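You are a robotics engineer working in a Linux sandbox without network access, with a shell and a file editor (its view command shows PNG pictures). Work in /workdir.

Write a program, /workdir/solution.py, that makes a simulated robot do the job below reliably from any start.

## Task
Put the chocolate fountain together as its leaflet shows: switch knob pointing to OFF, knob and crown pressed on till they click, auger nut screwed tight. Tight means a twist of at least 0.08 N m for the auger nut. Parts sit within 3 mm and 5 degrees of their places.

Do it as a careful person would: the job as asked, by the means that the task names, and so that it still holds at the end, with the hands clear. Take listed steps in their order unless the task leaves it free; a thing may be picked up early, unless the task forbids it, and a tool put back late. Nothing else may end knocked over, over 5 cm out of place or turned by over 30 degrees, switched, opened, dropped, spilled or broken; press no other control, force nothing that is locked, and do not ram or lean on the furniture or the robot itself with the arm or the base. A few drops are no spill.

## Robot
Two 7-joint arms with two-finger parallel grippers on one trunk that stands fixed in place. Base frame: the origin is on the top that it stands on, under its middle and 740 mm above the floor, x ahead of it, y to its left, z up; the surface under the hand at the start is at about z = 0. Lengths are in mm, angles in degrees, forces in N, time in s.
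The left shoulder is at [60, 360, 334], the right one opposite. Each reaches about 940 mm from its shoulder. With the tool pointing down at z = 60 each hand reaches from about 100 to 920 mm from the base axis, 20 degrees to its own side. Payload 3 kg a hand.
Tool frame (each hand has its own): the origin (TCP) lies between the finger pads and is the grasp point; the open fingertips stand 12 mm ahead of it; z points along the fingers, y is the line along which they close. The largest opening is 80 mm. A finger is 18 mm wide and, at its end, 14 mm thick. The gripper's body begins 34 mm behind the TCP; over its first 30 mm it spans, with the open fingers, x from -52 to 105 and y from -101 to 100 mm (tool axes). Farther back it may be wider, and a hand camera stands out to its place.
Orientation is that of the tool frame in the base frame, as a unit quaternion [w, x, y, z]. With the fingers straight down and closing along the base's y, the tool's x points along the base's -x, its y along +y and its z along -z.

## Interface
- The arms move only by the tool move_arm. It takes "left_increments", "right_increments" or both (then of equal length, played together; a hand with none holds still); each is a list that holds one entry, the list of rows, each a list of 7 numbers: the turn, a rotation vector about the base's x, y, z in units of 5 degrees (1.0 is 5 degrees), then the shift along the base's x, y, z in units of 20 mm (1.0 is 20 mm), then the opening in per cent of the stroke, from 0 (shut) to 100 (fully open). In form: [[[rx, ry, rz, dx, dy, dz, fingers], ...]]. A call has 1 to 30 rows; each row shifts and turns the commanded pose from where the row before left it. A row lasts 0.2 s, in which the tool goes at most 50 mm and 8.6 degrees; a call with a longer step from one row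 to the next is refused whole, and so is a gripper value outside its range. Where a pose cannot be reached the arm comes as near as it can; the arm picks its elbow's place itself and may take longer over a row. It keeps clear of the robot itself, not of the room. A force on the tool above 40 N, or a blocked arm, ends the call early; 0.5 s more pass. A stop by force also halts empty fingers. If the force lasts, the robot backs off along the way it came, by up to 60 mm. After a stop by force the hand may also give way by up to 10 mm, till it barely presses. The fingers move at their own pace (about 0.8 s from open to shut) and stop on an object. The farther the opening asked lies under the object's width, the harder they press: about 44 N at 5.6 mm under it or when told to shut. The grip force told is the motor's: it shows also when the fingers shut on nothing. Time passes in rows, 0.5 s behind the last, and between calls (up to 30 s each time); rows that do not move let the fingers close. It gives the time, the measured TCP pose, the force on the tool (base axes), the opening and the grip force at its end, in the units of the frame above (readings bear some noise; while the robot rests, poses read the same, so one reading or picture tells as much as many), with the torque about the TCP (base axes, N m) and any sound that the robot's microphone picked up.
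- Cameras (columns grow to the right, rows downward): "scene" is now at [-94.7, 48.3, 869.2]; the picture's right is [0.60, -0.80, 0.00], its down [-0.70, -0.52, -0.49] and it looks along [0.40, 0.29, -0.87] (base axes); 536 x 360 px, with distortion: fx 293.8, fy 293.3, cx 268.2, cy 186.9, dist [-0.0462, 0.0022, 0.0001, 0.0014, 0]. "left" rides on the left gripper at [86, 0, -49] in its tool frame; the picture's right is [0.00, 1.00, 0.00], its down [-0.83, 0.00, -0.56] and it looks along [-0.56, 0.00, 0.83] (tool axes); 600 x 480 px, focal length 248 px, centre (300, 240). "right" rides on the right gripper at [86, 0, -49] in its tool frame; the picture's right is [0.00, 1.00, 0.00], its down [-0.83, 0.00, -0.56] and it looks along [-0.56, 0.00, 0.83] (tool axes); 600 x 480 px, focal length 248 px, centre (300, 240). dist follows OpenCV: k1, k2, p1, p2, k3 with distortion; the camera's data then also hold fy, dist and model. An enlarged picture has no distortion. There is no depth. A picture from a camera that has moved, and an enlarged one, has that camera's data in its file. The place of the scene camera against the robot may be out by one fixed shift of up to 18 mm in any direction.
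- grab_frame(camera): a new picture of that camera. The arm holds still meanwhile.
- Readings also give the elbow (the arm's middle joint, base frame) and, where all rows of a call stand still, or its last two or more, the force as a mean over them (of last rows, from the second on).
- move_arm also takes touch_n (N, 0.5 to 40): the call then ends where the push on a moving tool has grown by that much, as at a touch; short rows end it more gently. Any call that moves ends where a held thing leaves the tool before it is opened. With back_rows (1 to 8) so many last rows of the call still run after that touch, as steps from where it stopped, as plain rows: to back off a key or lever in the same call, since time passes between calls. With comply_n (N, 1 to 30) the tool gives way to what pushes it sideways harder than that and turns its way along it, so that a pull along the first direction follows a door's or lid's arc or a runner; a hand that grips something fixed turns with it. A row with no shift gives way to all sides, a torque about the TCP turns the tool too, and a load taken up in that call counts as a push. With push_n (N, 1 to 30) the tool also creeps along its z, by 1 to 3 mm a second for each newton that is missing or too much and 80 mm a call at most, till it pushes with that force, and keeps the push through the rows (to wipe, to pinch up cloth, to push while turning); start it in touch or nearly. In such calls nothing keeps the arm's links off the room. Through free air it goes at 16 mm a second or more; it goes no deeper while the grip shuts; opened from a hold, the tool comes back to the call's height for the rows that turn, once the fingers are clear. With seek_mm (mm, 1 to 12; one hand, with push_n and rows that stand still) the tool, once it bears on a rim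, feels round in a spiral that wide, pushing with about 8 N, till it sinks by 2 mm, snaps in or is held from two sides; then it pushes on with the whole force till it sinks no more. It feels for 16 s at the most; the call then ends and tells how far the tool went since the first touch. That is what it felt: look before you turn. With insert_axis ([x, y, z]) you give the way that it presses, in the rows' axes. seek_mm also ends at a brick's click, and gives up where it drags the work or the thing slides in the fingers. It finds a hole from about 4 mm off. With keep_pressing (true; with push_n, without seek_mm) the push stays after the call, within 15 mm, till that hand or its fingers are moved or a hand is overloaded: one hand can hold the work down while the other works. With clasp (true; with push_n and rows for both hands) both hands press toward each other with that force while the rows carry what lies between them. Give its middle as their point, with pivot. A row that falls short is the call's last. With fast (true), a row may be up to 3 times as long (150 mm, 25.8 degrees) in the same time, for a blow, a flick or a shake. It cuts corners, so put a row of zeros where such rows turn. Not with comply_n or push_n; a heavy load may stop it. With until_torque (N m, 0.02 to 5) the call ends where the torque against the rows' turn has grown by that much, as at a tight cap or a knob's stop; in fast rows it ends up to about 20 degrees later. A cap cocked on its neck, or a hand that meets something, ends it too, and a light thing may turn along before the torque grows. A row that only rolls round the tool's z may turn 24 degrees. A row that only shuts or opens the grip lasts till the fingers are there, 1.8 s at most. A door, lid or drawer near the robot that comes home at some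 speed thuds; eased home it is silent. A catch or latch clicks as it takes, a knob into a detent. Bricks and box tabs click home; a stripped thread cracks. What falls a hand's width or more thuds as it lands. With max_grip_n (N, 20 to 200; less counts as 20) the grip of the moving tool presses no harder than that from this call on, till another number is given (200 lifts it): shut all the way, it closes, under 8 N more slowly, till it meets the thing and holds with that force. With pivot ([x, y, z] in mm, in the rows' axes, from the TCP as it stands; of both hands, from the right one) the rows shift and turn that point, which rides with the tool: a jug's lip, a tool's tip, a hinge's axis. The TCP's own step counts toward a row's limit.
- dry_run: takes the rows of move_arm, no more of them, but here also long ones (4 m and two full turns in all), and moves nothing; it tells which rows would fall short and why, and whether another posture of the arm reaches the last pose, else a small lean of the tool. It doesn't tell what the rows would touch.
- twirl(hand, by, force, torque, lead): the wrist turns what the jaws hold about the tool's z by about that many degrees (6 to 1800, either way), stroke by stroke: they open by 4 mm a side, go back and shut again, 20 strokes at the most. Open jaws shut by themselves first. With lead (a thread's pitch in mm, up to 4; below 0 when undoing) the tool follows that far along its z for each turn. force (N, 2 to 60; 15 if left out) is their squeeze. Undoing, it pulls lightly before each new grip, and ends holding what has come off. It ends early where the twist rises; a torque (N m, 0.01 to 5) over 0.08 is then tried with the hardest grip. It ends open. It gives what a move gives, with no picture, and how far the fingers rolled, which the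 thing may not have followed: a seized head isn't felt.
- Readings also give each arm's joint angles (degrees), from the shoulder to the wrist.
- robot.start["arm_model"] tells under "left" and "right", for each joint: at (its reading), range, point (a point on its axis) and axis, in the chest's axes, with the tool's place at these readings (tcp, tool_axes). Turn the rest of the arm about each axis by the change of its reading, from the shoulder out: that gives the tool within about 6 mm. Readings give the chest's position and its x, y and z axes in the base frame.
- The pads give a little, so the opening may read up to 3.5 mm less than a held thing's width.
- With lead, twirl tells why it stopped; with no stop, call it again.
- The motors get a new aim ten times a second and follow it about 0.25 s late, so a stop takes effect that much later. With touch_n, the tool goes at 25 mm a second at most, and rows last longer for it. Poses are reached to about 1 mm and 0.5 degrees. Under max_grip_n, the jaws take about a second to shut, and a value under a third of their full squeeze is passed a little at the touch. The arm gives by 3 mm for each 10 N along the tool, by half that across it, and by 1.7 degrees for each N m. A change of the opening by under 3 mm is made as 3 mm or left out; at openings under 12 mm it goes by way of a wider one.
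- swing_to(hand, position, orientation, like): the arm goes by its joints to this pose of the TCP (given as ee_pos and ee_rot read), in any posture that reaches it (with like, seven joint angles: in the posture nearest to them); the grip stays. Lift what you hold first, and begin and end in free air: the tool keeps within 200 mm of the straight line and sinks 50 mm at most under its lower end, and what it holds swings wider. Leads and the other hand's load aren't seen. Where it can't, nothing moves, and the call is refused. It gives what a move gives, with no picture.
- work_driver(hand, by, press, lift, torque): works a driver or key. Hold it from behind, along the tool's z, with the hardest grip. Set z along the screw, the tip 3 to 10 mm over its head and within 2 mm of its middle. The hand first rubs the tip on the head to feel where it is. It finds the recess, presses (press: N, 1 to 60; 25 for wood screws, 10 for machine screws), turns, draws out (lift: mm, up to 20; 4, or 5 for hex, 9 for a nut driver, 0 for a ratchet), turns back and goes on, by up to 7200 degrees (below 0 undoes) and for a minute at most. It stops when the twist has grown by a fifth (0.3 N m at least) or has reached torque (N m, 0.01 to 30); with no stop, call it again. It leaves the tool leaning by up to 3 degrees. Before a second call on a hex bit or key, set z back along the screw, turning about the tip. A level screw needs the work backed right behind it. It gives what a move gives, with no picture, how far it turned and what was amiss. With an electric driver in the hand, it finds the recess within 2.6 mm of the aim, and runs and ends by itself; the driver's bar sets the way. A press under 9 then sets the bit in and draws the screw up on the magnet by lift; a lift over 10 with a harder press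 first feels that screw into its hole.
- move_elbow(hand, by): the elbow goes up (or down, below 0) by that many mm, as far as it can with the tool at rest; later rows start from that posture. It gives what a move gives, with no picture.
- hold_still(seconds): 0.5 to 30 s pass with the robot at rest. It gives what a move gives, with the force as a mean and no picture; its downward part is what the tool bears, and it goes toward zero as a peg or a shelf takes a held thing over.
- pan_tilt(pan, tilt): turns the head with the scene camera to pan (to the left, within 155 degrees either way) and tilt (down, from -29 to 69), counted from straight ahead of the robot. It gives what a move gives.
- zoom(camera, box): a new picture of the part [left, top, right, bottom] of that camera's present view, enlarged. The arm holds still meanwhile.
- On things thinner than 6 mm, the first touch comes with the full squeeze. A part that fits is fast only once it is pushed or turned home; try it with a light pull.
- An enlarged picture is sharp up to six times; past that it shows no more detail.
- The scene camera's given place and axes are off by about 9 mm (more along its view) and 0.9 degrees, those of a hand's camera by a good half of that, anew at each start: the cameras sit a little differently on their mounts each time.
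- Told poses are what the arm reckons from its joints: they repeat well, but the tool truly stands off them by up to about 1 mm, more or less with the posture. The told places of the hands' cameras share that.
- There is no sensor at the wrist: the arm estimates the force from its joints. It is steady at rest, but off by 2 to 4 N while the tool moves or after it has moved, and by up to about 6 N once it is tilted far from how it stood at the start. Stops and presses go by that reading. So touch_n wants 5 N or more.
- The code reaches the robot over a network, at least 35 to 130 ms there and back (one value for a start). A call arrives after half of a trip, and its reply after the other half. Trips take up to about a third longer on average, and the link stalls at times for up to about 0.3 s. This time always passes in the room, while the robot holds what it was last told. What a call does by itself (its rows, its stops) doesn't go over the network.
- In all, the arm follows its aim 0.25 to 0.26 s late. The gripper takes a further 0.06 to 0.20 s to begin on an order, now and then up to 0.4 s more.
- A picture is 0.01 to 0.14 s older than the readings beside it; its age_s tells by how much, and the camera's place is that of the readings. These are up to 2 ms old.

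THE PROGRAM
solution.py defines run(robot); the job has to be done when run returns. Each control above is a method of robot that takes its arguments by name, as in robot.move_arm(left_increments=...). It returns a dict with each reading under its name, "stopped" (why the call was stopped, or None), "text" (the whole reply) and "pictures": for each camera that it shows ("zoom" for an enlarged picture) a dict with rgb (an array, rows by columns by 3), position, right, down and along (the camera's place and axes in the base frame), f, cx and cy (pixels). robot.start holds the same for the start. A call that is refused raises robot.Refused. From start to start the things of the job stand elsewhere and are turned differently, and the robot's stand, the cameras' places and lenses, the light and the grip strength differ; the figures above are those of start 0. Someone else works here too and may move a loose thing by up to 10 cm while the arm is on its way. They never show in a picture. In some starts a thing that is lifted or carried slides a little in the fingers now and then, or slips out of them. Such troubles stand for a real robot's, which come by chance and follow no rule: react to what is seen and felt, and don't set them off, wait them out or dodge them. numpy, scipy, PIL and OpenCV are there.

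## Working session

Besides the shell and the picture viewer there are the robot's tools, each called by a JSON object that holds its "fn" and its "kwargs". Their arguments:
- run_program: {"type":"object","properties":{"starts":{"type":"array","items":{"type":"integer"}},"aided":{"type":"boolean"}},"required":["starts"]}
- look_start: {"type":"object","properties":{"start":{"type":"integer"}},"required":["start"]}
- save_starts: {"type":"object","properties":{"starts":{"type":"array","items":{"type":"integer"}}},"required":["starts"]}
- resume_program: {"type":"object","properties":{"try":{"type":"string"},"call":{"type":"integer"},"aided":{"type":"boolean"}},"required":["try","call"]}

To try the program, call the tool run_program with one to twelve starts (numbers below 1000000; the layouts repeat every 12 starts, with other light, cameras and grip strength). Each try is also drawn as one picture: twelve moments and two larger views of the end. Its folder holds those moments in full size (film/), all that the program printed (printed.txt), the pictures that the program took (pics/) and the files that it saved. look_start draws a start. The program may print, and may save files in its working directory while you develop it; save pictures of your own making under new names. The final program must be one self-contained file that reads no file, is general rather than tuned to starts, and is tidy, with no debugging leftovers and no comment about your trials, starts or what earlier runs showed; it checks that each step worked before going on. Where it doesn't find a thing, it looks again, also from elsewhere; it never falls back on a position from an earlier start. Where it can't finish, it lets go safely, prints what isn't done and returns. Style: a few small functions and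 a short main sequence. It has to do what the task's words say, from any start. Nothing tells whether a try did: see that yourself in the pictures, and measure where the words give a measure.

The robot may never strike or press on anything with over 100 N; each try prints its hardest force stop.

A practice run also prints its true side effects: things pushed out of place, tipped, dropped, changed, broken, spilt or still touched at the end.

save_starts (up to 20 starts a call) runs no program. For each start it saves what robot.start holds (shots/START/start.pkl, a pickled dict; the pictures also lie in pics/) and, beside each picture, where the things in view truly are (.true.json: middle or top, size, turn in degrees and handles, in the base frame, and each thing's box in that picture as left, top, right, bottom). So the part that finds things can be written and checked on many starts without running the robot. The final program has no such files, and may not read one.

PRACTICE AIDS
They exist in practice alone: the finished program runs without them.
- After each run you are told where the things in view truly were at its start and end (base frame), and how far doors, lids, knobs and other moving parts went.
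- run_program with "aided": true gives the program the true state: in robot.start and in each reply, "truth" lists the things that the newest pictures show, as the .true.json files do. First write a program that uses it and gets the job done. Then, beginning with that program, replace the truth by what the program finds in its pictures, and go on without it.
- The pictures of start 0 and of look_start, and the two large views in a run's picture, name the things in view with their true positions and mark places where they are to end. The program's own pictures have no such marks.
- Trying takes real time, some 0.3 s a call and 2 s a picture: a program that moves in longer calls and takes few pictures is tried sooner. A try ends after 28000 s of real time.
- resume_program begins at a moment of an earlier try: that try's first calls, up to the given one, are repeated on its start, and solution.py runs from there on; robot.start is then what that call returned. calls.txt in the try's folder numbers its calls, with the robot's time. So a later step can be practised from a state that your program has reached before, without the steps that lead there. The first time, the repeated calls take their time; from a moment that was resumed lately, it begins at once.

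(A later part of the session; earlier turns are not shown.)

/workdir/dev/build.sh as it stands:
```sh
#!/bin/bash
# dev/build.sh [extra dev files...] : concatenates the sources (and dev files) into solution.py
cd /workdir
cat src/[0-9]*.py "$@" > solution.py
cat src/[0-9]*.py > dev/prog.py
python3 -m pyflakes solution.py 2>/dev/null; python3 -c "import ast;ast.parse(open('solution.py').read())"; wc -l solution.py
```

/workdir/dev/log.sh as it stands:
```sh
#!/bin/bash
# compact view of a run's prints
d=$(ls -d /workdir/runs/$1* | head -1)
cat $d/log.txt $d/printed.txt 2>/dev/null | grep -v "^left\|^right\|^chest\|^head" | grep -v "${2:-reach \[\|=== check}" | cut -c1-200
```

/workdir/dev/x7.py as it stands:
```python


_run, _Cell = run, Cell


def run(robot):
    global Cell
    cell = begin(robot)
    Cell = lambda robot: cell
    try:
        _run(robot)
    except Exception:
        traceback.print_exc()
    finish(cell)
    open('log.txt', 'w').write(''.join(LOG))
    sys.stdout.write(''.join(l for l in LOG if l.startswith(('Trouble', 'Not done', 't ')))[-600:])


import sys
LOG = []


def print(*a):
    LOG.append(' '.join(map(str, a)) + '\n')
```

```bash
cd /workdir && dev/build.sh dev/dbg.py dev/x7.py && export OMP_NUM_THREADS=1 OPENBLAS_NUM_THREADS=1 && cat dev/mock.py | head -80; cat dev/off.py; cat dev/show.py
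```

```text
1354 solution.py
import pickle, json, glob, sys, time, numpy as np
sys.path.insert(0, '/workdir/dev')
import prog as P
from scipy.spatial.transform import Rotation
np.set_printoptions(precision=1, suppress=True, linewidth=170)
class Mock:
    class Refused(Exception): pass
    def __init__(s, k):
        s.start = pickle.load(open(f'/workdir/shots/{k}/start.pkl', 'rb'))
        s.state = dict(s.start); s.kin = {side: P.Arm(s, side) for side in ('left', 'right')}; s.calls = 0; s.verbose = True
    def put(s, side, pose, q):
        x, y, z, w = Rotation.from_matrix(pose[:3, :3]).as_quat()
        s.state.update({side + '_ee_pos': pose[:3, 3].tolist(), side + '_ee_rot': [w, x, y, z], side + '_joint angles': list(q)})
        s.kin[side].read(s.state); s.calls += 1
        return dict(s.state)
    def swing_to(s, hand, position, orientation, like):
        pose = P.shift(*position); w, x, y, z = orientation; pose[:3, :3] = Rotation.from_quat([x, y, z, w]).as_matrix()
        if s.verbose: print('  swing', hand, np.array(position), np.array(like))
        return s.put(hand, pose, like)
    def play(s, kw):
        side = 'left' if 'left_increments' in kw else 'right'; a = s.kin[side]; pose, q, ok = a.pose.copy(), a.joints[None], True
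        for r in kw[side + '_increments'][0]:
            pose[:3, :3] = P.turn(*np.array(r[:3]) * 5)[:3, :3] @ pose[:3, :3]; pose[:3, 3] += np.array(r[3:6]) * 20
            q = q.copy(); q[0, 2] *= 0.97
            q, arr = a.solve(pose[None], q, 10); ok &= bool(arr[0])
        return side, pose, q[0], ok
    def dry_run(s, **kw): return {'text': 'in reach' if s.play(kw)[3] else 'short'}
    def move_arm(s, **kw): return s.put(*s.play(kw)[:3])
def truth(k):
    T = {}
    for f in glob.glob(f'/workdir/shots/{k}/pics/*.true.json'):
        for t in json.load(open(f))['things']: T[t['name']] = t
    return T
BY = {p.name: p for p in vars(P).values() if isinstance(p, P.Part)}
def restore(path, k=0):
    st = pickle.load(open(path, 'rb')); r = Mock(k); r.start = st['start']; r.state = dict(r.start)
    r.kin = {side: P.Arm(r, side) for side in ('left', 'right')}
    c = P.Cell(r)
    for a in (c.left, c.right):
        vars(a).update(st['arms'][a.side]); a.part = BY.get(a.part); r.put(a.side, a.pose, a.joints)
    c.where = {BY[k]: v for k, v in st['where'].items()}; c.mounted = [BY[k] for k in st['mounted']]
    for v in st['views']:
        view = P.View.__new__(P.View); vars(view).update({k: (x.astype(np.float32) if getattr(x, 'ndim', 0) == 3 else x) for k, x in v.items()}); c.views.append(view)
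    return r, c
def why(cell, arm, q, ignore=()):
    upper, lower = arm.balls(q[None]); x, y, z, radius = np.moveaxis(lower[0], 1, 0); out = {}
    foot, slope = P.LEAFLETS[0], np.radians(P.LEAFLETS[1])
    G = {'leaf': np.maximum((foot - x) * np.sin(slope) + z * np.cos(slope), z - 280), 'neigh': np.maximum(y - P.NEIGHBOUR[0], z - P.NEIGHBOUR[1]),
         'table': np.where(np.arange(len(z)) < len(P.HAND) + 6, z - 4, np.inf)}
    posts = [('trunk', 0, 0, 900, 60)] + [(f'ped{i}', *arm.points[0, :2], *step) for i, step in enumerate(P.PEDESTAL)]
    posts += [(f'{part.name}{i}', *P.apply(pose, np.array([[at_x, at_y, top]]))[0], max(radii[:2]))
              for part, pose in cell.where.items() if part not in ignore for i, (at_x, at_y, _, top, *radii) in enumerate(part.solids)]
    for n, px, py, top, size in posts: G[n] = np.hypot(np.maximum(np.hypot(x - px, y - py) - size, 0), np.maximum(z - top, 0))
    res = [(round(float((g - radius).min()), 1), n, int((g - radius).argmin()) - 6) for n, g in G.items()]
    other = cell.left if arm is cell.right else cell.right
    res += [(round(float(P.ball_gaps(lower[:, 4:], upper[:, :4])[0]), 1), 'own', 0),
            (round(float(P.ball_gaps(np.concatenate([upper, lower], 1), np.concatenate(other.balls(other.joints[None]), 1))[0]), 1), 'other', 0)]
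    return sorted(res)[:3]
import pickle, json, glob, sys, time, types, os, numpy as np, cv2
sys.path.insert(0, '/workdir/dev')
import prog as P
from prog import shift, turn, apply, inv, norm
from PIL import Image
from scipy.spatial.transform import Rotation
np.set_printoptions(precision=2, suppress=True, linewidth=190)
def pic(png):
    d = json.load(open(png[:-4] + '.json')); d['rgb'] = np.array(Image.open(png).convert('RGB')); return d
def load(run, cal=None):
    """views of a run"""
    meta = pickle.load(open(run + '/meta.pkl', 'rb'))
    files = [f for f in sorted(glob.glob(run + '/pics/*.png')) if '/000_' not in f]
    extra = {}
    if isinstance(meta, dict): extra, meta = meta, meta['meta']
    files = files[len(files) - len(meta):]
    out = []
    for f, m in zip(files, meta):
        side = m['side']
        if 'mount' in extra: mount = extra['mount'][side]
        else:
            c = P.camera_pose(pic(run + f'/pics/000_{side}.png'))
            k = int(run.split('start')[-1])
            mount = None
        out.append(dict(m, file=f, mount=mount))
    return out
def view(m, cal=np.eye(4), mount=None):
    arm = types.SimpleNamespace(correction=cal, mount=m['mount'] if mount is None else mount, gap=m['gap'][m['side']])
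    v = P.View(arm, pic(m['file'])); v.file = m['file']; return v
NAMES = {'base': 'fountain base', 'basin': 'steel basin'}
def true_pose(T, part):
    t = T[NAMES.get(part.name, part.name)]; x, y, z = t['centre']
    if part is P.BASE: return shift(x, y) @ turn(z=t['yaw'] - 90) @ shift(-27.5)
    return shift(x, y, t['foot_top_z'][0]) @ turn(z=t['yaw'] - 90) @ shift(9. * (part is P.TOWER))
def truths(ms):
    T = {}
    for m in ms:
        for t in m['truth'] or []: T[t['name']] = t
    return T
def draw(v, items, scene={}, scale=1):
    im = pic(v.file)['rgb'].copy(); im = cv2.resize(im, None, fx=scale, fy=scale, interpolation=cv2.INTER_CUBIC)
    for part, pose, edges in items:
        pts, _ = v.outline(part, pose, edges, scene)
        for u in (v.project(apply(pose, pts)) + 0.5) * scale - 0.5:
            cv2.circle(im, tuple((u * 16).round().astype(int).tolist()), 16, (0, 255, 0), -1, cv2.LINE_AA, 4)
    return im[::-1, ::-1]
def sheet(ims, path, cols):
    ims = list(ims) + [np.zeros_like(ims[0])] * (-len(ims) % cols)
    Image.fromarray(np.vstack([np.hstack(ims[i:i + cols]) for i in range(0, len(ims), cols)])).save(path)
RUNS = ['/workdir/runs/009_start0'] + sorted(glob.glob('/workdir/runs/010_*'))
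def survey_run(run):
    ms = load(run)
    mount = inv(shift(325, 480, 325) @ P.pointing_down(0, -20)) @ P.camera_pose(pic(ms[1]['file']))
    for m in ms: m['mount'] = mount
    return ms
"""python3 dev/show.py RUN out.png cols scale fit#... : overlays of fits"""
from off import *
BY = {p.name: p for p in vars(P).values() if isinstance(p, P.Part)}
def getfit(run, i):
    M = pickle.load(open(run + '/meta.pkl', 'rb')); f = M['fits'][i]; m = load(run)[f['k']]
    v = view(m); v.camera = f['camera']; v.tool = f['tool']
    return v, BY[f['part']], f, {BY[k]: x for k, x in f['scene'].items()}
if __name__ == '__main__':
    run = glob.glob('/workdir/runs/' + sys.argv[1] + '*')[0]; ims = []
    for a in sys.argv[5:]:
        v, part, f, scene = getfit(run, int(a.rstrip('r')))
        ims.append(draw(v, [] if a.endswith('r') else [(part, f['out'], [*part.edges, *part.marks])], scene, float(sys.argv[4])))
    sheet(ims, '/workdir/v/' + sys.argv[2], int(sys.argv[3]))
```

{"fn": "run_program", "kwargs": {"starts": [48,49,50,51,52,53,54,55,56,57,58,59], "aided": true}}

```text
start 48: the program ran to its end; ended at 978 s after 473 calls; force stops 0; side effects: none; picture: runs/040_start48/film.png
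truly, at the start (base frame, mm): fountain base middle [335.0, 466.0, 40.0], turned -92.0 degrees; steel basin middle [385.0, 690.0, 22.0], turned -65.0 degrees; auger middle [199.0, 650.0, 79.0], turned -86.0 degrees; tower middle [236.0, 808.0, 65.0], turned -31.0 degrees; large tier middle [400.0, 310.0, 13.0], turned -90.0 degrees; medium tier middle [217.0, 311.0, 13.0], turned -100.0 degrees; small tier middle [310.0, 195.0, 12.0], turned -90.0 degrees; switch knob middle [110.0, 253.0, 9.0], turned -20.0 degrees; crown middle [402.0, 175.0, 9.0], turned -70.0 degrees; auger nut middle [176.0, 554.0, 12.0], turned -99.0 degrees; pump leaflet middle [589.0, 140.0, 133.0], turned -90.0 degrees; drying stand middle [199.0, 650.0, 12.0], turned -106.0 degrees; thumb nut middle [309.0, -76.0, 123.0], turned -90.0 degrees; thumb nut middle [265.0, 1.0, 123.0], turned -90.0 degrees; prize wheel leaflet middle [675.0, -187.0, 133.0], turned 0.0 degrees; clamp ring middle [265.0, -39.0, 116.0], turned -90.0 degrees
truly, at the end (base frame, mm): fountain base middle [365.0, 526.0, 40.0], turned -92.0 degrees; steel basin middle [393.0, 525.0, 74.0], turned -92.0 degrees; auger middle [393.0, 525.0, 133.0], turned -91.0 degrees; tower middle [401.0, 524.0, 120.0], turned -92.0 degrees; large tier middle [393.0, 525.0, 108.0], turned -4.0 degrees; medium tier middle [392.0, 525.0, 135.0], turned -13.0 degrees; small tier middle [392.0, 525.0, 159.0], turned -31.0 degrees; switch knob middle [291.0, 528.0, 35.0], turned -92.0 degrees; crown middle [392.0, 525.0, 185.0], turned -167.0 degrees; auger nut middle [393.0, 525.0, 203.0], turned -97.0 degrees; thumb nut middle [309.0, -76.0, 123.0], turned -90.0 degrees; drying stand middle [199.0, 650.0, 12.0], turned -106.0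 degrees; thumb nut middle [221.0, -76.0, 123.0], turned -90.0 degrees; clamp ring middle [265.0, -39.0, 116.0], turned -90.0 degrees; pump housing middle [265.0, -67.0, 97.0], turned -90.0 degrees; lock cap middle [265.0, -50.0, 94.0], turned -90.0 degrees
Trouble: the base is not where it was expected.
Trouble: the base is not where it was expected.
t 977.5 calls 473

start 49: the program ran to its end; ended at 783 s after 408 calls; force stops 0; side effects: none; picture: runs/040_start49/film.png
truly, at the start (base frame, mm): fountain base middle [345.0, 480.0, 40.0], turned -94.0 degrees; steel basin middle [385.0, 690.0, 22.0], turned -65.0 degrees; auger middle [223.0, 688.0, 79.0], turned -52.0 degrees; tower middle [121.0, 655.0, 65.0], turned -57.0 degrees; large tier middle [400.0, 310.0, 13.0], turned -90.0 degrees; medium tier middle [269.0, 330.0, 13.0], turned -95.0 degrees; small tier middle [310.0, 195.0, 12.0], turned -90.0 degrees; switch knob middle [170.0, 248.0, 9.0], turned 8.0 degrees; crown middle [416.0, 200.0, 9.0], turned -81.0 degrees; auger nut middle [185.0, 471.0, 12.0], turned -77.0 degrees; pump leaflet middle [589.0, 140.0, 133.0], turned -90.0 degrees; drying stand middle [223.0, 688.0, 12.0], turned -72.0 degrees; thumb nut middle [309.0, -76.0, 123.0], turned -90.0 degrees; thumb nut middle [265.0, 1.0, 123.0], turned -90.0 degrees; prize wheel leaflet middle [675.0, -187.0, 133.0], turned 0.0 degrees; clamp ring middle [265.0, -39.0, 116.0], turned -90.0 degrees
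truly, at the end (base frame, mm): fountain base middle [344.0, 480.0, 40.0], turned -93.0 degrees; steel basin middle [371.0, 478.0, 74.0], turned -92.0 degrees; auger middle [372.0, 478.0, 133.0], turned -97.0 degrees; tower middle [379.0, 478.0, 120.0], turned -93.0 degrees; large tier middle [371.0, 478.0, 108.0], turned -33.0 degrees; medium tier middle [371.0, 478.0, 135.0], turned 8.0 degrees; small tier middle [371.0, 478.0, 159.0], turned -32.0 degrees; switch knob middle [270.0, 484.0, 35.0], turned -94.0 degrees; crown middle [371.0, 478.0, 185.0], turned -19.0 degrees; auger nut middle [372.0, 478.0, 203.0], turned -149.0 degrees; thumb nut middle [309.0, -76.0, 123.0], turned -90.0 degrees; drying stand middle [223.0, 688.0, 12.0], turned -72.0 degrees; thumb nut middle [221.0, -76.0, 123.0], turned -90.0 degrees; clamp ring middle [265.0, -39.0, 116.0], turned -90.0 degrees; pump housing middle [265.0, -67.0, 97.0], turned -90.0 degrees; lock cap middle [265.0, -50.0, 94.0], turned -90.0 degrees
Trouble: the medium tier slipped out of the fingers.
t 783.1 calls 408

start 50: the program ran to its end; ended at 674 s after 369 calls; force stops 0; side effects: none; picture: runs/040_start50/film.png
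truly, at the start (base frame, mm): fountain base middle [357.0, 466.0, 40.0], turned -89.0 degrees; steel basin middle [385.0, 690.0, 22.0], turned -65.0 degrees; auger middle [219.0, 636.0, 79.0], turned -93.0 degrees; tower middle [367.0, 831.0, 65.0], turned -39.0 degrees; large tier middle [400.0, 310.0, 13.0], turned -90.0 degrees; medium tier middle [208.0, 315.0, 13.0], turned -103.0 degrees; small tier middle [310.0, 195.0, 12.0], turned -90.0 degrees; switch knob middle [208.0, 216.0, 9.0], turned -46.0 degrees; crown middle [449.0, 161.0, 9.0], turned -75.0 degrees; auger nut middle [172.0, 499.0, 12.0], turned -71.0 degrees; pump leaflet middle [589.0, 140.0, 133.0], turned -90.0 degrees; thumb nut middle [309.0, -76.0, 123.0], turned -90.0 degrees; thumb nut middle [265.0, 1.0, 123.0], turned -90.0 degrees; clamp ring middle [265.0, -39.0, 116.0], turned -90.0 degrees; pump housing middle [265.0, -67.0, 97.0], turned -90.0 degrees; thumb nut middle [221.0, -76.0, 123.0], turned -90.0 degrees
truly, at the end (base frame, mm): fountain base middle [356.0, 467.0, 40.0], turned -90.0 degrees; steel basin middle [384.0, 467.0, 74.0], turned -89.0 degrees; auger middle [384.0, 467.0, 133.0], turned -94.0 degrees; tower middle [392.0, 467.0, 120.0], turned -89.0 degrees; large tier middle [384.0, 466.0, 108.0], turned -89.0 degrees; medium tier middle [383.0, 466.0, 135.0], turned -42.0 degrees; small tier middle [384.0, 467.0, 159.0], turned -59.0 degrees; switch knob middle [282.0, 466.0, 35.0], turned -89.0 degrees; crown middle [384.0, 467.0, 185.0], turned -69.0 degrees; auger nut middle [384.0, 467.0, 203.0], turned -166.0 degrees; thumb nut middle [309.0, -76.0, 123.0], turned -90.0 degrees; drying stand middle [219.0, 636.0, 12.0], turned -113.0 degrees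; thumb nut middle [221.0, -76.0, 123.0], turned -90.0 degrees; clamp ring middle [265.0, -39.0, 116.0], turned -90.0 degrees; pump housing middle [265.0, -67.0, 97.0], turned -90.0 degrees; lock cap middle [265.0, -50.0, 94.0], turned -90.0 degrees
t 674.0 calls 369

start 51: the program ran to its end; ended at 849 s after 488 calls; force stops 0; side effects: none; picture: runs/040_start51/film.png
truly, at the start (base frame, mm): fountain base middle [357.0, 477.0, 40.0], turned -96.0 degrees; steel basin middle [385.0, 690.0, 22.0], turned -65.0 degrees; auger middle [174.0, 642.0, 79.0], turned -59.0 degrees; tower middle [133.0, 739.0, 65.0], turned -3.0 degrees; large tier middle [400.0, 310.0, 13.0], turned -90.0 degrees; medium tier middle [215.0, 317.0, 13.0], turned -82.0 degrees; small tier middle [310.0, 195.0, 12.0], turned -90.0 degrees; switch knob middle [100.0, 240.0, 9.0], turned 0.0 degrees; crown middle [439.0, 185.0, 9.0], turned -76.0 degrees; auger nut middle [189.0, 508.0, 12.0], turned -119.0 degrees; pump leaflet middle [589.0, 140.0, 133.0], turned -90.0 degrees; drying stand middle [174.0, 642.0, 12.0], turned -79.0 degrees; thumb nut middle [309.0, -76.0, 123.0], turned -90.0 degrees; thumb nut middle [265.0, 1.0, 123.0], turned -90.0 degrees; clamp ring middle [265.0, -39.0, 116.0], turned -90.0 degrees; coin trap middle [265.0, -50.0, 86.0], turned -90.0 degrees
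truly, at the end (base frame, mm): fountain base middle [357.0, 477.0, 40.0], turned -96.0 degrees; steel basin middle [385.0, 473.0, 74.0], turned -95.0 degrees; auger middle [385.0, 474.0, 133.0], turned -98.0 degrees; tower middle [393.0, 473.0, 120.0], turned -96.0 degrees; large tier middle [385.0, 474.0, 108.0], turned -95.0 degrees; medium tier middle [385.0, 473.0, 135.0], turned -27.0 degrees; small tier middle [385.0, 473.0, 159.0], turned -34.0 degrees; switch knob middle [283.0, 485.0, 35.0], turned -96.0 degrees; crown middle [385.0, 473.0, 185.0], turned -44.0 degrees; auger nut middle [385.0, 474.0, 203.0], turned -155.0 degrees; thumb nut middle [309.0, -76.0, 123.0], turned -90.0 degrees; drying stand middle [174.0, 642.0, 12.0], turned -79.0 degrees; thumb nut middle [221.0, -76.0, 123.0], turned -90.0 degrees; clamp ring middle [265.0, -39.0, 116.0], turned -90.0 degrees; pump housing middle [265.0, -67.0, 97.0], turned -90.0 degrees; lock cap middle [265.0, -50.0, 94.0], turned -90.0 degrees
Trouble: the left arm cannot reach the place.
Trouble: the left arm cannot reach the place.
t 849.2 calls 488

start 52: the program ran to its end; ended at 641 s after 326 calls; force stops 1, the hardest at 40 N; side effects: none; picture: runs/040_start52/film.png
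truly, at the start (base frame, mm): fountain base middle [351.0, 479.0, 40.0], turned -96.0 degrees; steel basin middle [385.0, 690.0, 22.0], turned -65.0 degrees; auger middle [233.0, 641.0, 79.0], turned -64.0 degrees; tower middle [140.0, 680.0, 65.0], turned -16.0 degrees; large tier middle [400.0, 310.0, 13.0], turned -90.0 degrees; medium tier middle [263.0, 315.0, 13.0], turned -80.0 degrees; small tier middle [310.0, 195.0, 12.0], turned -90.0 degrees; switch knob middle [168.0, 284.0, 9.0], turned -39.0 degrees; crown middle [446.0, 157.0, 9.0], turned -67.0 degrees; auger nut middle [194.0, 560.0, 12.0], turned -106.0 degrees; pump leaflet middle [589.0, 140.0, 133.0], turned -90.0 degrees; thumb nut middle [309.0, -76.0, 123.0], turned -90.0 degrees; thumb nut middle [265.0, 1.0, 123.0], turned -90.0 degrees; prize wheel leaflet middle [675.0, -187.0, 133.0], turned 0.0 degrees; clamp ring middle [265.0, -39.0, 116.0], turned -90.0 degrees; pump housing middle [265.0, -67.0, 97.0], turned -90.0 degrees
truly, at the end (base frame, mm): fountain base middle [177.0, 793.0, 40.0], turned -79.0 degrees; steel basin middle [408.0, 833.0, 22.0], turned -108.0 degrees; auger middle [233.0, 641.0, 79.0], turned -64.0 degrees; tower middle [140.0, 680.0, 65.0], turned -16.0 degrees; large tier middle [400.0, 310.0, 13.0], turned -90.0 degrees; medium tier middle [263.0, 315.0, 13.0], turned -80.0 degrees; small tier middle [310.0, 195.0, 12.0], turned -90.0 degrees; crown middle [446.0, 157.0, 9.0], turned -67.0 degrees; auger nut middle [194.0, 560.0, 12.0], turned -106.0 degrees; thumb nut middle [309.0, -76.0, 123.0], turned -90.0 degrees; drying stand middle [233.0, 641.0, 12.0], turned -84.0 degrees; thumb nut middle [221.0, -76.0, 123.0], turned -90.0 degrees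; clamp ring middle [265.0, -39.0, 116.0], turned -90.0 degrees; pump housing middle [265.0, -67.0, 97.0], turned -90.0 degrees; lock cap middle [265.0, -50.0, 94.0], turned -90.0 degrees; coin trap middle [265.0, -50.0, 86.0], turned -90.0 degrees
Trouble: the switch knob does not sit right.
Trouble: the switch knob did not click.
Trouble: the switch knob is not to be seen.
Trouble: the left arm cannot reach the place.
Trouble: the switch knob is not to be seen.
Not done: switch knob, basin, auger, tower, large tier, medium tier, small tier, crown, auger nut
t 641.2 calls 326

start 53: the program ran to its end; ended at 673 s after 371 calls; force stops 0; side effects: none; picture: runs/040_start53/film.png
truly, at the start (base frame, mm): fountain base middle [355.0, 470.0, 40.0], turned -87.0 degrees; steel basin middle [385.0, 690.0, 22.0], turned -65.0 degrees; auger middle [192.0, 628.0, 79.0], turned -78.0 degrees; tower middle [314.0, 837.0, 65.0], turned -58.0 degrees; large tier middle [400.0, 310.0, 13.0], turned -90.0 degrees; medium tier middle [258.0, 304.0, 13.0], turned -85.0 degrees; small tier middle [310.0, 195.0, 12.0], turned -90.0 degrees; switch knob middle [133.0, 256.0, 9.0], turned -13.0 degrees; crown middle [391.0, 209.0, 9.0], turned -82.0 degrees; auger nut middle [190.0, 501.0, 12.0], turned -107.0 degrees; pump leaflet middle [589.0, 140.0, 133.0], turned -90.0 degrees; prize wheel leaflet middle [675.0, -187.0, 133.0], turned 0.0 degrees; thumb nut middle [309.0, -76.0, 123.0], turned -90.0 degrees; drying stand middle [192.0, 628.0, 12.0], turned -98.0 degrees; thumb nut middle [265.0, 1.0, 123.0], turned -90.0 degrees; clamp ring middle [265.0, -39.0, 116.0], turned -90.0 degrees
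truly, at the end (base frame, mm): fountain base middle [355.0, 470.0, 40.0], turned -87.0 degrees; steel basin middle [382.0, 472.0, 74.0], turned -87.0 degrees; auger middle [382.0, 472.0, 133.0], turned -179.0 degrees; tower middle [390.0, 472.0, 120.0], turned -87.0 degrees; large tier middle [382.0, 472.0, 108.0], turned -84.0 degrees; medium tier middle [382.0, 471.0, 135.0], turned -51.0 degrees; small tier middle [381.0, 471.0, 159.0], turned -58.0 degrees; switch knob middle [281.0, 467.0, 35.0], turned -87.0 degrees; crown middle [381.0, 471.0, 185.0], turned -51.0 degrees; auger nut middle [382.0, 472.0, 203.0], turned -137.0 degrees; thumb nut middle [309.0, -76.0, 123.0], turned -90.0 degrees; drying stand middle [192.0, 628.0, 12.0], turned -98.0 degrees; thumb nut middle [221.0, -76.0, 123.0], turned -90.0 degrees; clamp ring middle [265.0, -39.0, 116.0], turned -90.0 degrees; pump housing middle [265.0, -67.0, 97.0], turned -90.0 degrees; lock cap middle [265.0, -50.0, 94.0], turned -90.0 degrees
t 673.2 calls 371

start 54: the program ran to its end; ended at 683 s after 374 calls; force stops 0; side effects: none; picture: runs/040_start54/film.png
truly, at the start (base frame, mm): fountain base middle [353.0, 481.0, 40.0], turned -94.0 degrees; steel basin middle [385.0, 690.0, 22.0], turned -65.0 degrees; auger middle [217.0, 645.0, 79.0], turned -66.0 degrees; large tier middle [400.0, 310.0, 13.0], turned -90.0 degrees; medium tier middle [260.0, 299.0, 13.0], turned -89.0 degrees; small tier middle [310.0, 195.0, 12.0], turned -90.0 degrees; switch knob middle [139.0, 257.0, 9.0], turned -24.0 degrees; crown middle [408.0, 203.0, 9.0], turned -92.0 degrees; pump leaflet middle [589.0, 140.0, 133.0], turned -90.0 degrees; fountain leaflet middle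 [589.0, 570.0, 133.0], turned -90.0 degrees; thumb nut middle [309.0, -76.0, 123.0], turned -90.0 degrees; thumb nut middle [265.0, 1.0, 123.0], turned -90.0 degrees; drying stand middle [217.0, 645.0, 12.0], turned -86.0 degrees; clamp ring middle [265.0, -39.0, 116.0], turned -90.0 degrees; pump housing middle [265.0, -67.0, 97.0], turned -90.0 degrees; prize wheel leaflet middle [675.0, -186.0, 133.0], turned 0.0 degrees
truly, at the end (base frame, mm): fountain base middle [353.0, 481.0, 40.0], turned -94.0 degrees; steel basin middle [380.0, 479.0, 74.0], turned -94.0 degrees; auger middle [381.0, 480.0, 133.0], turned -97.0 degrees; tower middle [388.0, 479.0, 120.0], turned -94.0 degrees; large tier middle [380.0, 480.0, 108.0], turned -94.0 degrees; medium tier middle [379.0, 479.0, 135.0], turned -32.0 degrees; small tier middle [379.0, 479.0, 159.0], turned -37.0 degrees; switch knob middle [279.0, 486.0, 35.0], turned -94.0 degrees; crown middle [380.0, 480.0, 185.0], turned -41.0 degrees; auger nut middle [381.0, 480.0, 203.0], turned -97.0 degrees; thumb nut middle [309.0, -76.0, 123.0], turned -90.0 degrees; drying stand middle [217.0, 645.0, 12.0], turned -86.0 degrees; thumb nut middle [221.0, -76.0, 123.0], turned -90.0 degrees; clamp ring middle [265.0, -39.0, 116.0], turned -90.0 degrees; pump housing middle [265.0, -67.0, 97.0], turned -90.0 degrees; lock cap middle [265.0, -50.0, 94.0], turned -90.0 degrees
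t 682.9 calls 374

start 55: the program ran to its end; ended at 806 s after 412 calls; force stops 0; side effects: none; picture: runs/040_start55/film.png
truly, at the start (base frame, mm): fountain base middle [338.0, 490.0, 40.0], turned -90.0 degrees; steel basin middle [385.0, 690.0, 22.0], turned -65.0 degrees; auger middle [220.0, 659.0, 79.0], turned -71.0 degrees; tower middle [116.0, 635.0, 65.0], turned -36.0 degrees; large tier middle [386.0, 336.0, 13.0], turned -92.0 degrees; medium tier middle [195.0, 337.0, 13.0], turned -87.0 degrees; small tier middle [301.0, 213.0, 12.0], turned -96.0 degrees; switch knob middle [135.0, 210.0, 9.0], turned -33.0 degrees; crown middle [418.0, 232.0, 9.0], turned -108.0 degrees; auger nut middle [198.0, 523.0, 12.0], turned -85.0 degrees; pump leaflet middle [589.0, 140.0, 133.0], turned -90.0 degrees; thumb nut middle [309.0, -76.0, 123.0], turned -90.0 degrees; thumb nut middle [265.0, 1.0, 123.0], turned -90.0 degrees; prize wheel leaflet middle [675.0, -187.0, 133.0], turned 0.0 degrees; drying stand middle [220.0, 659.0, 12.0], turned -91.0 degrees; clamp ring middle [265.0, -39.0, 116.0], turned -90.0 degrees
truly, at the end (base frame, mm): fountain base middle [338.0, 490.0, 40.0], turned -90.0 degrees; steel basin middle [365.0, 490.0, 74.0], turned -90.0 degrees; auger middle [365.0, 490.0, 133.0], turned -94.0 degrees; tower middle [374.0, 490.0, 120.0], turned -89.0 degrees; large tier middle [365.0, 490.0, 108.0], turned -150.0 degrees; medium tier middle [366.0, 490.0, 135.0], turned -2.0 degrees; small tier middle [366.0, 490.0, 159.0], turned -39.0 degrees; switch knob middle [263.0, 490.0, 35.0], turned -90.0 degrees; crown middle [366.0, 490.0, 185.0], turned -78.0 degrees; auger nut middle [365.0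, 490.0, 203.0], turned -96.0 degrees; thumb nut middle [309.0, -76.0, 123.0], turned -90.0 degrees; drying stand middle [220.0, 659.0, 12.0], turned -91.0 degrees; thumb nut middle [221.0, -76.0, 123.0], turned -90.0 degrees; clamp ring middle [265.0, -39.0, 116.0], turned -90.0 degrees; pump housing middle [265.0, -67.0, 97.0], turned -90.0 degrees; lock cap middle [265.0, -50.0, 94.0], turned -90.0 degrees
Trouble: the medium tier slipped out of the fingers.
t 806.4 calls 412

start 56: the program ran to its end; ended at 778 s after 418 calls; force stops 0; side effects: none; picture: runs/040_start56/film.png
truly, at the start (base frame, mm): fountain base middle [316.0, 471.0, 40.0], turned -91.0 degrees; steel basin middle [385.0, 690.0, 22.0], turned -65.0 degrees; auger middle [181.0, 654.0, 79.0], turned -81.0 degrees; tower middle [202.0, 754.0, 65.0], turned -71.0 degrees; large tier middle [404.0, 312.0, 13.0], turned -94.0 degrees; medium tier middle [250.0, 327.0, 13.0], turned -90.0 degrees; small tier middle [310.0, 195.0, 12.0], turned -90.0 degrees; switch knob middle [126.0, 226.0, 9.0], turned -22.0 degrees; crown middle [392.0, 152.0, 9.0], turned -55.0 degrees; auger nut middle [205.0, 581.0, 12.0], turned -103.0 degrees; pump leaflet middle [589.0, 140.0, 133.0], turned -90.0 degrees; thumb nut middle [309.0, -76.0, 123.0], turned -90.0 degrees; prize wheel leaflet middle [675.0, -187.0, 133.0], turned 0.0 degrees; drying stand middle [181.0, 654.0, 12.0], turned -101.0 degrees; thumb nut middle [265.0, 1.0, 123.0], turned -90.0 degrees; clamp ring middle [265.0, -39.0, 116.0], turned -90.0 degrees
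truly, at the end (base frame, mm): fountain base middle [330.0, 512.0, 40.0], turned -94.0 degrees; steel basin middle [357.0, 509.0, 74.0], turned -94.0 degrees; auger middle [357.0, 509.0, 133.0], turned -99.0 degrees; tower middle [365.0, 509.0, 120.0], turned -94.0 degrees; large tier middle [356.0, 509.0, 108.0], turned -71.0 degrees; medium tier middle [357.0, 509.0, 135.0], turned -33.0 degrees; small tier middle [356.0, 509.0, 159.0], turned -37.0 degrees; switch knob middle [255.0, 517.0, 35.0], turned -95.0 degrees; crown middle [356.0, 509.0, 185.0], turned 3.0 degrees; auger nut middle [357.0, 509.0, 203.0], turned 155.0 degrees; thumb nut middle [309.0, -76.0, 123.0], turned -90.0 degrees; drying stand middle [181.0, 654.0, 12.0], turned -101.0 degrees; thumb nut middle [221.0, -76.0, 123.0], turned -90.0 degrees; clamp ring middle [265.0, -39.0, 116.0], turned -90.0 degrees; pump housing middle [265.0, -67.0, 97.0], turned -90.0 degrees; coin trap middle [265.0, -50.0, 86.0], turned -90.0 degrees
Trouble: the base is not where it was expected.
t 778.3 calls 418

start 57: the program ran to its end; ended at 699 s after 371 calls; force stops 0; side effects: none; picture: runs/040_start57/film.png
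truly, at the start (base frame, mm): fountain base middle [352.0, 480.0, 40.0], turned -91.0 degrees; steel basin middle [386.0, 692.0, 22.0], turned -68.0 degrees; auger middle [215.0, 649.0, 79.0], turned -76.0 degrees; tower middle [202.0, 794.0, 65.0], turned -52.0 degrees; large tier middle [400.0, 312.0, 13.0], turned -94.0 degrees; medium tier middle [232.0, 315.0, 13.0], turned -77.0 degrees; small tier middle [310.0, 195.0, 12.0], turned -90.0 degrees; switch knob middle [215.0, 218.0, 9.0], turned -48.0 degrees; crown middle [439.0, 192.0, 9.0], turned -95.0 degrees; auger nut middle [154.0, 492.0, 12.0], turned -67.0 degrees; pump leaflet middle [589.0, 140.0, 133.0], turned -90.0 degrees; prize wheel leaflet middle [675.0, -187.0, 133.0], turned 0.0 degrees; thumb nut middle [309.0, -76.0, 123.0], turned -90.0 degrees; thumb nut middle [265.0, 1.0, 123.0], turned -90.0 degrees; clamp ring middle [265.0, -39.0, 116.0], turned -90.0 degrees; pump housing middle [265.0, -67.0, 97.0], turned -90.0 degrees
truly, at the end (base frame, mm): fountain base middle [352.0, 480.0, 40.0], turned -91.0 degrees; steel basin middle [379.0, 480.0, 74.0], turned -91.0 degrees; auger middle [379.0, 480.0, 133.0], turned -94.0 degrees; tower middle [388.0, 480.0, 120.0], turned -91.0 degrees; large tier middle [380.0, 480.0, 108.0], turned -126.0 degrees; medium tier middle [380.0, 480.0, 135.0], turned 7.0 degrees; small tier middle [380.0, 480.0, 159.0], turned -58.0 degrees; switch knob middle [277.0, 482.0, 35.0], turned -91.0 degrees; crown middle [380.0, 480.0, 185.0], turned -103.0 degrees; auger nut middle [379.0, 480.0, 203.0], turned -151.0 degrees; thumb nut middle [309.0, -76.0, 123.0], turned -90.0 degrees; drying stand middle [215.0, 649.0, 12.0], turned -96.0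 degrees; thumb nut middle [221.0, -76.0, 123.0], turned -90.0 degrees; clamp ring middle [265.0, -39.0, 116.0], turned -90.0 degrees; pump housing middle [265.0, -67.0, 97.0], turned -90.0 degrees; lock cap middle [265.0, -50.0, 94.0], turned -90.0 degrees
t 699.4 calls 371

start 58: the program ran to its end; ended at 734 s after 402 calls; force stops 0; side effects: none; picture: runs/040_start58/film.png
truly, at the start (base frame, mm): fountain base middle [355.0, 476.0, 40.0], turned -85.0 degrees; steel basin middle [382.0, 703.0, 22.0], turned -72.0 degrees; large tier middle [400.0, 310.0, 13.0], turned -90.0 degrees; medium tier middle [234.0, 307.0, 13.0], turned -102.0 degrees; small tier middle [310.0, 195.0, 12.0], turned -90.0 degrees; switch knob middle [163.0, 190.0, 9.0], turned -35.0 degrees; crown middle [440.0, 188.0, 9.0], turned -73.0 degrees; pump leaflet middle [589.0, 140.0, 133.0], turned -90.0 degrees; fountain leaflet middle [589.0, 570.0, 133.0], turned -90.0 degrees; prize wheel leaflet middle [675.0, -187.0, 133.0], turned 0.0 degrees; thumb nut middle [309.0, -76.0, 123.0], turned -90.0 degrees; feeder leaflet middle [791.0, 320.0, 133.0], turned 90.0 degrees; gable middle [953.0, 90.0, 66.0], turned 180.0 degrees; thumb nut middle [265.0, 1.0, 123.0], turned -90.0 degrees; clamp ring middle [265.0, -39.0, 116.0], turned -90.0 degrees; pump housing middle [265.0, -67.0, 97.0], turned -90.0 degrees
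truly, at the end (base frame, mm): fountain base middle [355.0, 476.0, 40.0], turned -85.0 degrees; steel basin middle [382.0, 479.0, 74.0], turned -84.0 degrees; auger middle [383.0, 479.0, 133.0], turned -88.0 degrees; tower middle [390.0, 480.0, 120.0], turned -85.0 degrees; large tier middle [382.0, 480.0, 108.0], turned -87.0 degrees; medium tier middle [382.0, 480.0, 135.0], turned -31.0 degrees; small tier middle [382.0, 480.0, 159.0], turned -53.0 degrees; switch knob middle [281.0, 470.0, 35.0], turned -86.0 degrees; crown middle [382.0, 480.0, 185.0], turned -37.0 degrees; auger nut middle [383.0, 479.0, 203.0], turned -118.0 degrees; thumb nut middle [309.0, -76.0, 123.0], turned -90.0 degrees; thumb nut middle [221.0, -76.0, 123.0], turned -90.0 degrees; clamp ring middle [265.0, -39.0, 116.0], turned -90.0 degrees; pump housing middle [265.0, -67.0, 97.0], turned -90.0 degrees; lock cap middle [265.0, -50.0, 94.0], turned -90.0 degrees; drying stand middle [146.0, 596.0, 12.0], turned -66.0 degrees
Trouble: the switch knob slipped out of the fingers.
t 734.4 calls 402

start 59: the program ran to its end; ended at 765 s after 415 calls; force stops 0; side effects: none; picture: runs/040_start59/film.png
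truly, at the start (base frame, mm): fountain base middle [355.0, 481.0, 40.0], turned -89.0 degrees; steel basin middle [385.0, 690.0, 22.0], turned -65.0 degrees; tower middle [222.0, 766.0, 65.0], turned -42.0 degrees; large tier middle [390.0, 316.0, 13.0], turned -85.0 degrees; medium tier middle [221.0, 333.0, 13.0], turned -98.0 degrees; small tier middle [310.0, 195.0, 12.0], turned -90.0 degrees; switch knob middle [231.0, 196.0, 9.0], turned 4.0 degrees; crown middle [403.0, 138.0, 9.0], turned -91.0 degrees; pump leaflet middle [589.0, 140.0, 133.0], turned -90.0 degrees; thumb nut middle [265.0, 1.0, 123.0], turned -90.0 degrees; thumb nut middle [309.0, -76.0, 123.0], turned -90.0 degrees; clamp ring middle [265.0, -39.0, 116.0], turned -90.0 degrees; coin trap middle [265.0, -50.0, 86.0], turned -90.0 degrees; pump housing middle [265.0, -67.0, 97.0], turned -90.0 degrees; thumb nut middle [221.0, -76.0, 123.0], turned -90.0 degrees; fountain leaflet middle [589.0, 570.0, 133.0], turned -90.0 degrees
truly, at the end (base frame, mm): fountain base middle [355.0, 481.0, 40.0], turned -89.0 degrees; steel basin middle [382.0, 482.0, 74.0], turned -90.0 degrees; auger middle [383.0, 482.0, 133.0], turned -90.0 degrees; tower middle [378.0, 475.0, 120.0], turned 150.0 degrees; large tier middle [383.0, 482.0, 108.0], turned -80.0 degrees; medium tier middle [382.0, 482.0, 135.0], turned -35.0 degrees; small tier middle [382.0, 483.0, 159.0], turned -31.0 degrees; switch knob middle [281.0, 479.0, 35.0], turned -89.0 degrees; crown middle [382.0, 482.0, 185.0], turned -1.0 degrees; auger nut middle [383.0, 482.0, 203.0], turned -104.0 degrees; thumb nut middle [309.0, -76.0, 123.0], turned -90.0 degrees; thumb nut middle [221.0, -76.0, 123.0], turned -90.0 degrees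; clamp ring middle [265.0, -39.0, 116.0], turned -90.0 degrees; drying stand middle [147.0, 621.0, 12.0], turned -62.0 degrees; pump housing middle [265.0, -67.0, 97.0], turned -90.0 degrees; lock cap middle [265.0, -50.0, 94.0], turned -90.0 degrees
Trouble: the tower slipped out of the fingers.
t 764.8 calls 415
```

```bash
cd /workdir && dev/log.sh 040_start52 "=== check" | head -70
```

```text
TRUE base [351.0, 479.0, 40.0] [0.0, 80.0] yaw -96.0 tilt 0
   survey: {'base': [385, 476]} missing []
[15] t=22.4 fit#10 base at [380.82 470.75   2.04] yaw 173.4 tilt 0.0 moved [-4.5  -5.43  2.04] [ 0.    0.   -0.91] share 0.93 (0.5s)
[19] t=32.4 fit#11 base at [374.76 481.92   2.09] yaw 174.3 tilt 0.0 moved [-6.06 11.17  0.06] [0.   0.   0.94] share 0.94 (0.9s)
[22] t=36.0 fit#12 base at [374.6  482.61   2.11] yaw 174.2 tilt 0.0 moved [-0.16  0.69  0.02] [ 0.   0.  -0.1] share 0.94 (1.5s)
[26] t=46.2 fit#13 base at [380.79 470.17   2.16] yaw 173.5 tilt 0.0 moved [  6.18 -12.43   0.05] [ 0.   0.  -0.7] share 0.95 (1.4s)
TRUE switch knob [168.0, 284.0, 9.0] [0.0, 17.0] yaw -39.0 tilt 0
   survey: {'base': [378, 476], 'switch knob': [167, 285]} missing []
[40] t=71.1 reach [170. 282.  58.] lean 55 q [-11.  17.  40. 164. -14.  60.  12.] plan-q [ 46.  -4. -40.   0.  14.  -2. -12.] err 0.5/0.4 (3.7s)
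[41] t=71.1 fit#24 switch knob at [166.64 284.25   1.56] yaw -128.8 tilt 0.0 moved [-0.55 -0.44  1.56] [ 0.    0.   -3.69] share 0.95 (0.5s)
[43] t=74.2 reach [171. 282.  57.] lean 55 q [ -9.  17.  40. 164. -16.  61.  12.] plan-q [ 46.  -5. -39.   1.  14.  -2. -12.] err 0.5/0.1 (2.3s)
[44] t=74.2 fit#25 switch knob at [166.78 284.22   1.67] yaw -128.8 tilt 0.0 moved [ 0.14 -0.03  1.67] [ 0.    0.   -0.01] share 0.93 (0.8s)
[50] t=86.5 reach [108. 780.  60.] lean 55 q [-62.  33.  -9. 121. -29.  74. -21.] plan-q [-13.  -0.  13.  -1.  -6.   3.   5.] err 0.1/0.3 (6.7s)
[57] t=98.2 reach [102. 779.  56.] lean 31 q [-77.  24. -12. 132.  25.  55.  11.] plan-q [-9. -1.  9.  0. -4. -1.  3.] err 0.7/0.1 (2.8s)
[58] t=98.2 fit#26 switch knob at [105.17 779.56  -0.82] yaw -60.6 tilt 0.0 moved [ 1.17  1.56 -0.82] [ 0.    0.   -0.62] share 0.94 (1.5s)
[60] t=100.1 reach [105. 781.  57.] lean 31 q [-77.  24. -12. 131.  24.  56.  11.] plan-q [-9. -0.  9.  0. -4. -1.  3.] err 0.4/0.1 (1.5s)
[61] t=100.1 fit#27 switch knob at [105.33 779.63  -0.71] yaw -60.6 tilt 0.0 moved [ 0.15  0.07 -0.71] [0.   0.   0.06] share 0.94 (0.2s)
[66] t=106.3 fit#28 switch knob HELD at [104.72 779.39  35.84] yaw -60.7 tilt 0.4 moved [ 0.36 -1.21 -1.02] [ 0.23  0.27 -0.41] share 0.99 (0.7s)
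[68] t=111.8 reach [301. 484.  96.] lean 31 q [-38.  -0.  17. 160. -18.  50. -11.] plan-q [ 11.   0. -11.  -0.  -0.   0.  -0.] err 0.6/0.3 (5.1s)
[69] t=111.8 fit#29 switch shaft at [275.96 486.21  25.91] yaw 173.9 tilt 0.0 moved [-0.36 -1.   -0.09] [0. 0. 0.] share 0.99 (0.3s)
[71] t=113.5 fit#30 switch knob HELD at [275.83 486.47  50.65] yaw 174.1 tilt 0.6 moved [-0.07  0.01  0.34] [-0.05 -0.33  0.08] share 0.99 (0.7s)
   fed switch knob [0.26 0.12 2.82] [-2.4  0.8 -0.6]
[79] t=122.4 move_arm stopped=None z=[279.3, 485.8, 45.8] F=[-7.2, -1.4, 16.9] gap=26.9 {'heard': 'snap'}
[83] t=126.3 fit#31 switch knob at [277.79 486.29  23.73] yaw 173.7 tilt 2.9 moved [ 1.83  0.08 -2.18] [-0.23 -2.84 -0.07] share 0.94 (0.8s)
TRUE switch knob [277.0, 486.0, 35.0] [26.0, 43.0] yaw -96.0 tilt 0
Trouble: the switch knob does not sit right.
TRUE switch knob [277.0, 486.0, 35.0] [26.0, 43.0] yaw -96.0 tilt 0
[102] t=159.0 any_way_up switch knob from [276. 486.  28.] middle [275.49 486.99  34.04] axis [ 0. -0.  1.] tilt 0 share 0.95 (28s)
TRUE switch knob [277.0, 486.0, 35.0] [26.0, 43.0] yaw -96.0 tilt 0
TRUE switch knob [277.0, 486.0, 35.0] [26.0, 43.0] yaw -96.0 tilt 0
   survey: {'base': [378, 476], 'switch knob': [275, 487]} missing []
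[105] t=173.8 reach [277. 487.  82.] lean 31 q [-30.   0.   7. 164. -21.  46. -11.] plan-q [ 2.  0. -2.  0.  0. -0.  0.] err 0.2/0.0 (3.3s)
[106] t=173.8 fit#41 switch knob at [276.42 486.34  25.33] yaw 173.7 tilt 0.1 moved [ 0.94 -0.65 -0.21] [-0.    0.   -0.18] share 0.93 (1.0s)
[108] t=175.4 reach [278. 486.  82.] lean 31 q [-30.   0.   7. 164. -21.  46. -11.] plan-q [ 2.  0. -2. -0. -0.  0. -0.] err 0.3/0.1 (1.6s)
[109] t=175.4 fit#42 switch knob at [276.27 486.5   25.38] yaw 173.7 tilt 0.1 moved [-0.16  0.16 -0.16] [-0.    0.   -0.01] share 0.94 (0.7s)
[114] t=181.7 fit#43 switch knob HELD at [274.28 487.51  55.74] yaw 173.6 tilt 10.1 moved [-1.7   0.4  -0.93] [1.06 9.98 0.11] share 0.99 (0.6s)
[116] t=183.3 reach [299. 484.  96.] lean 21 q [-29.  -6.   6. 167. -16.  38. -16.] plan-q [-0.  0.  0. -0.  0.  0.  0.] err 1.1/0.4 (2.1s)
[117] t=183.3 fit#44 switch shaft at [278.21 483.92  26.01] yaw 173.9 tilt 0.0 moved [ 2.25 -2.29  0.1 ] [0. 0. 0.] share 0.63 (0.1s)
[119] t=185.1 fit#45 switch knob HELD at [276.75 483.92  50.18] yaw 174.2 tilt 8.0 moved [-1.34 -0.01 -0.28] [0.62 8.34 0.47] share 0.99 (0.8s)
   fed switch knob [-1.82 -0.12  3.83] [-2.9 -1.1 -2.6]
Trouble: the switch knob did not click.
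[137] t=209.2 reach [105. 776.  59.] lean 12 q [-29.  26. -47. 143.  27.  34. -41.] plan-q [-53. -10.  47.   1. -37.  -2.  27.] err 2.6/0.3 (7.1s)
[138] t=210.7 move_arm stopped=stopped in row 4 (left hand): the force on the tool passed its limit at 40 N (the readings are from after the stop) z=[102.9, 776.6, 43.6] F=[-0.7, 0.6, -4.9] gap=26.7 {
[139] t=211.8 move_arm stopped=stopped in row 3 (left hand): TOUCH z=[102.9, 776.5, 43.8] F=[-0.1, 1.5, -7.6] gap=26.5 {}
TRUE switch knob [104.0, 779.0, 35.0] [26.0, 43.0] yaw -47.0 tilt 0
[158] t=242.5 any_way_up switch knob from [280. 486.  12.] middle [282.84 489.79   2.26] axis [-0.8   0.3  -0.52] tilt 122 share 0.12 (25s)
TRUE switch knob [104.0, 779.0, 35.0] [26.0, 43.0] yaw -47.0 tilt 0
[166] t=269.8 any_way_up switch knob from [324. 462.  12.] middle [325.63 468.06   8.44] axis [-0.33  0.26  0.91] tilt 25 share 0.13 (22s)
TRUE switch knob [104.0, 779.0, 35.0] [26.0, 43.0] yaw -47.0 tilt 0
[174] t=296.8 any_way_up switch knob from [324. 510.  12.] middle [317.21 517.85  13.85] axis [ 0.23 -0.44 -0.87] tilt 150 share 0.12 (17s)
TRUE switch knob [104.0, 779.0, 35.0] [26.0, 43.0] yaw -47.0 tilt 0
[182] t=323.5 any_way_up switch knob from [356. 426.  12.] middle [347.16 423.49  13.11] axis [ 0.66  0.14 -0.74] tilt 137 share 0.12 (10s)
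TRUE switch knob [104.0, 779.0, 35.0] [26.0, 43.0] yaw -47.0 tilt 0
TRUE switch knob [104.0, 779.0, 35.0] [26.0, 43.0] yaw -47.0 tilt 0
   survey: {'base': [204, 800]} missing ['switch knob']
Trouble: the switch knob is not to be seen.
TRUE switch knob [104.0, 779.0, 35.0] [26.0, 43.0] yaw -47.0 tilt 0
[219] t=384.7 any_way_up switch knob from [284. 486.  12.] middle [285.56 484.35  18.2 ] axis [-0.3  -0.75  0.59] tilt 54 share 0.13 (24s)
TRUE switch knob [104.0, 779.0, 35.0] [26.0, 43.0] yaw -47.0 tilt 0
[227] t=411.6 any_way_up switch knob from [324. 462.  12.] middle [327.36 465.81  11.02] axis [-0.83 -0.56  0.06] tilt 87 share 0.16 (28s)
TRUE switch knob [104.0, 779.0, 35.0] [26.0, 43.0] yaw -47.0 tilt 0
[235] t=439.2 any_way_up switch knob from [340. 506.  12.] middle [332.84 510.93   9.44] axis [-0.1   0.53  0.84] tilt 33 share 0.12 (21s)
TRUE switch knob [104.0, 779.0, 35.0] [26.0, 43.0] yaw -47.0 tilt 0
[243] t=466.1 any_way_up switch knob from [356. 426.  12.] middle [365.72 411.9   25.66] axis [ 0.89  0.37 -0.26] tilt 105 share 0.11 (8s)
TRUE switch knob [104.0, 779.0, 35.0] [26.0, 43.0] yaw -47.0 tilt 0
TRUE switch knob [104.0, 779.0, 35.0] [26.0, 43.0] yaw -47.0 tilt 0
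   survey: {'base': [204, 800], 'switch knob': [112, 710]} missing []
Trouble: the left arm cannot reach the place.
TRUE switch knob [104.0, 779.0, 35.0] [26.0, 43.0] yaw -47.0 tilt 0
[282] t=529.0 any_way_up switch knob from [284. 486.  12.] middle [283.8  487.13  14.66] axis [-0.25  0.51 -0.82] tilt 146 share 0.10 (7s)
```

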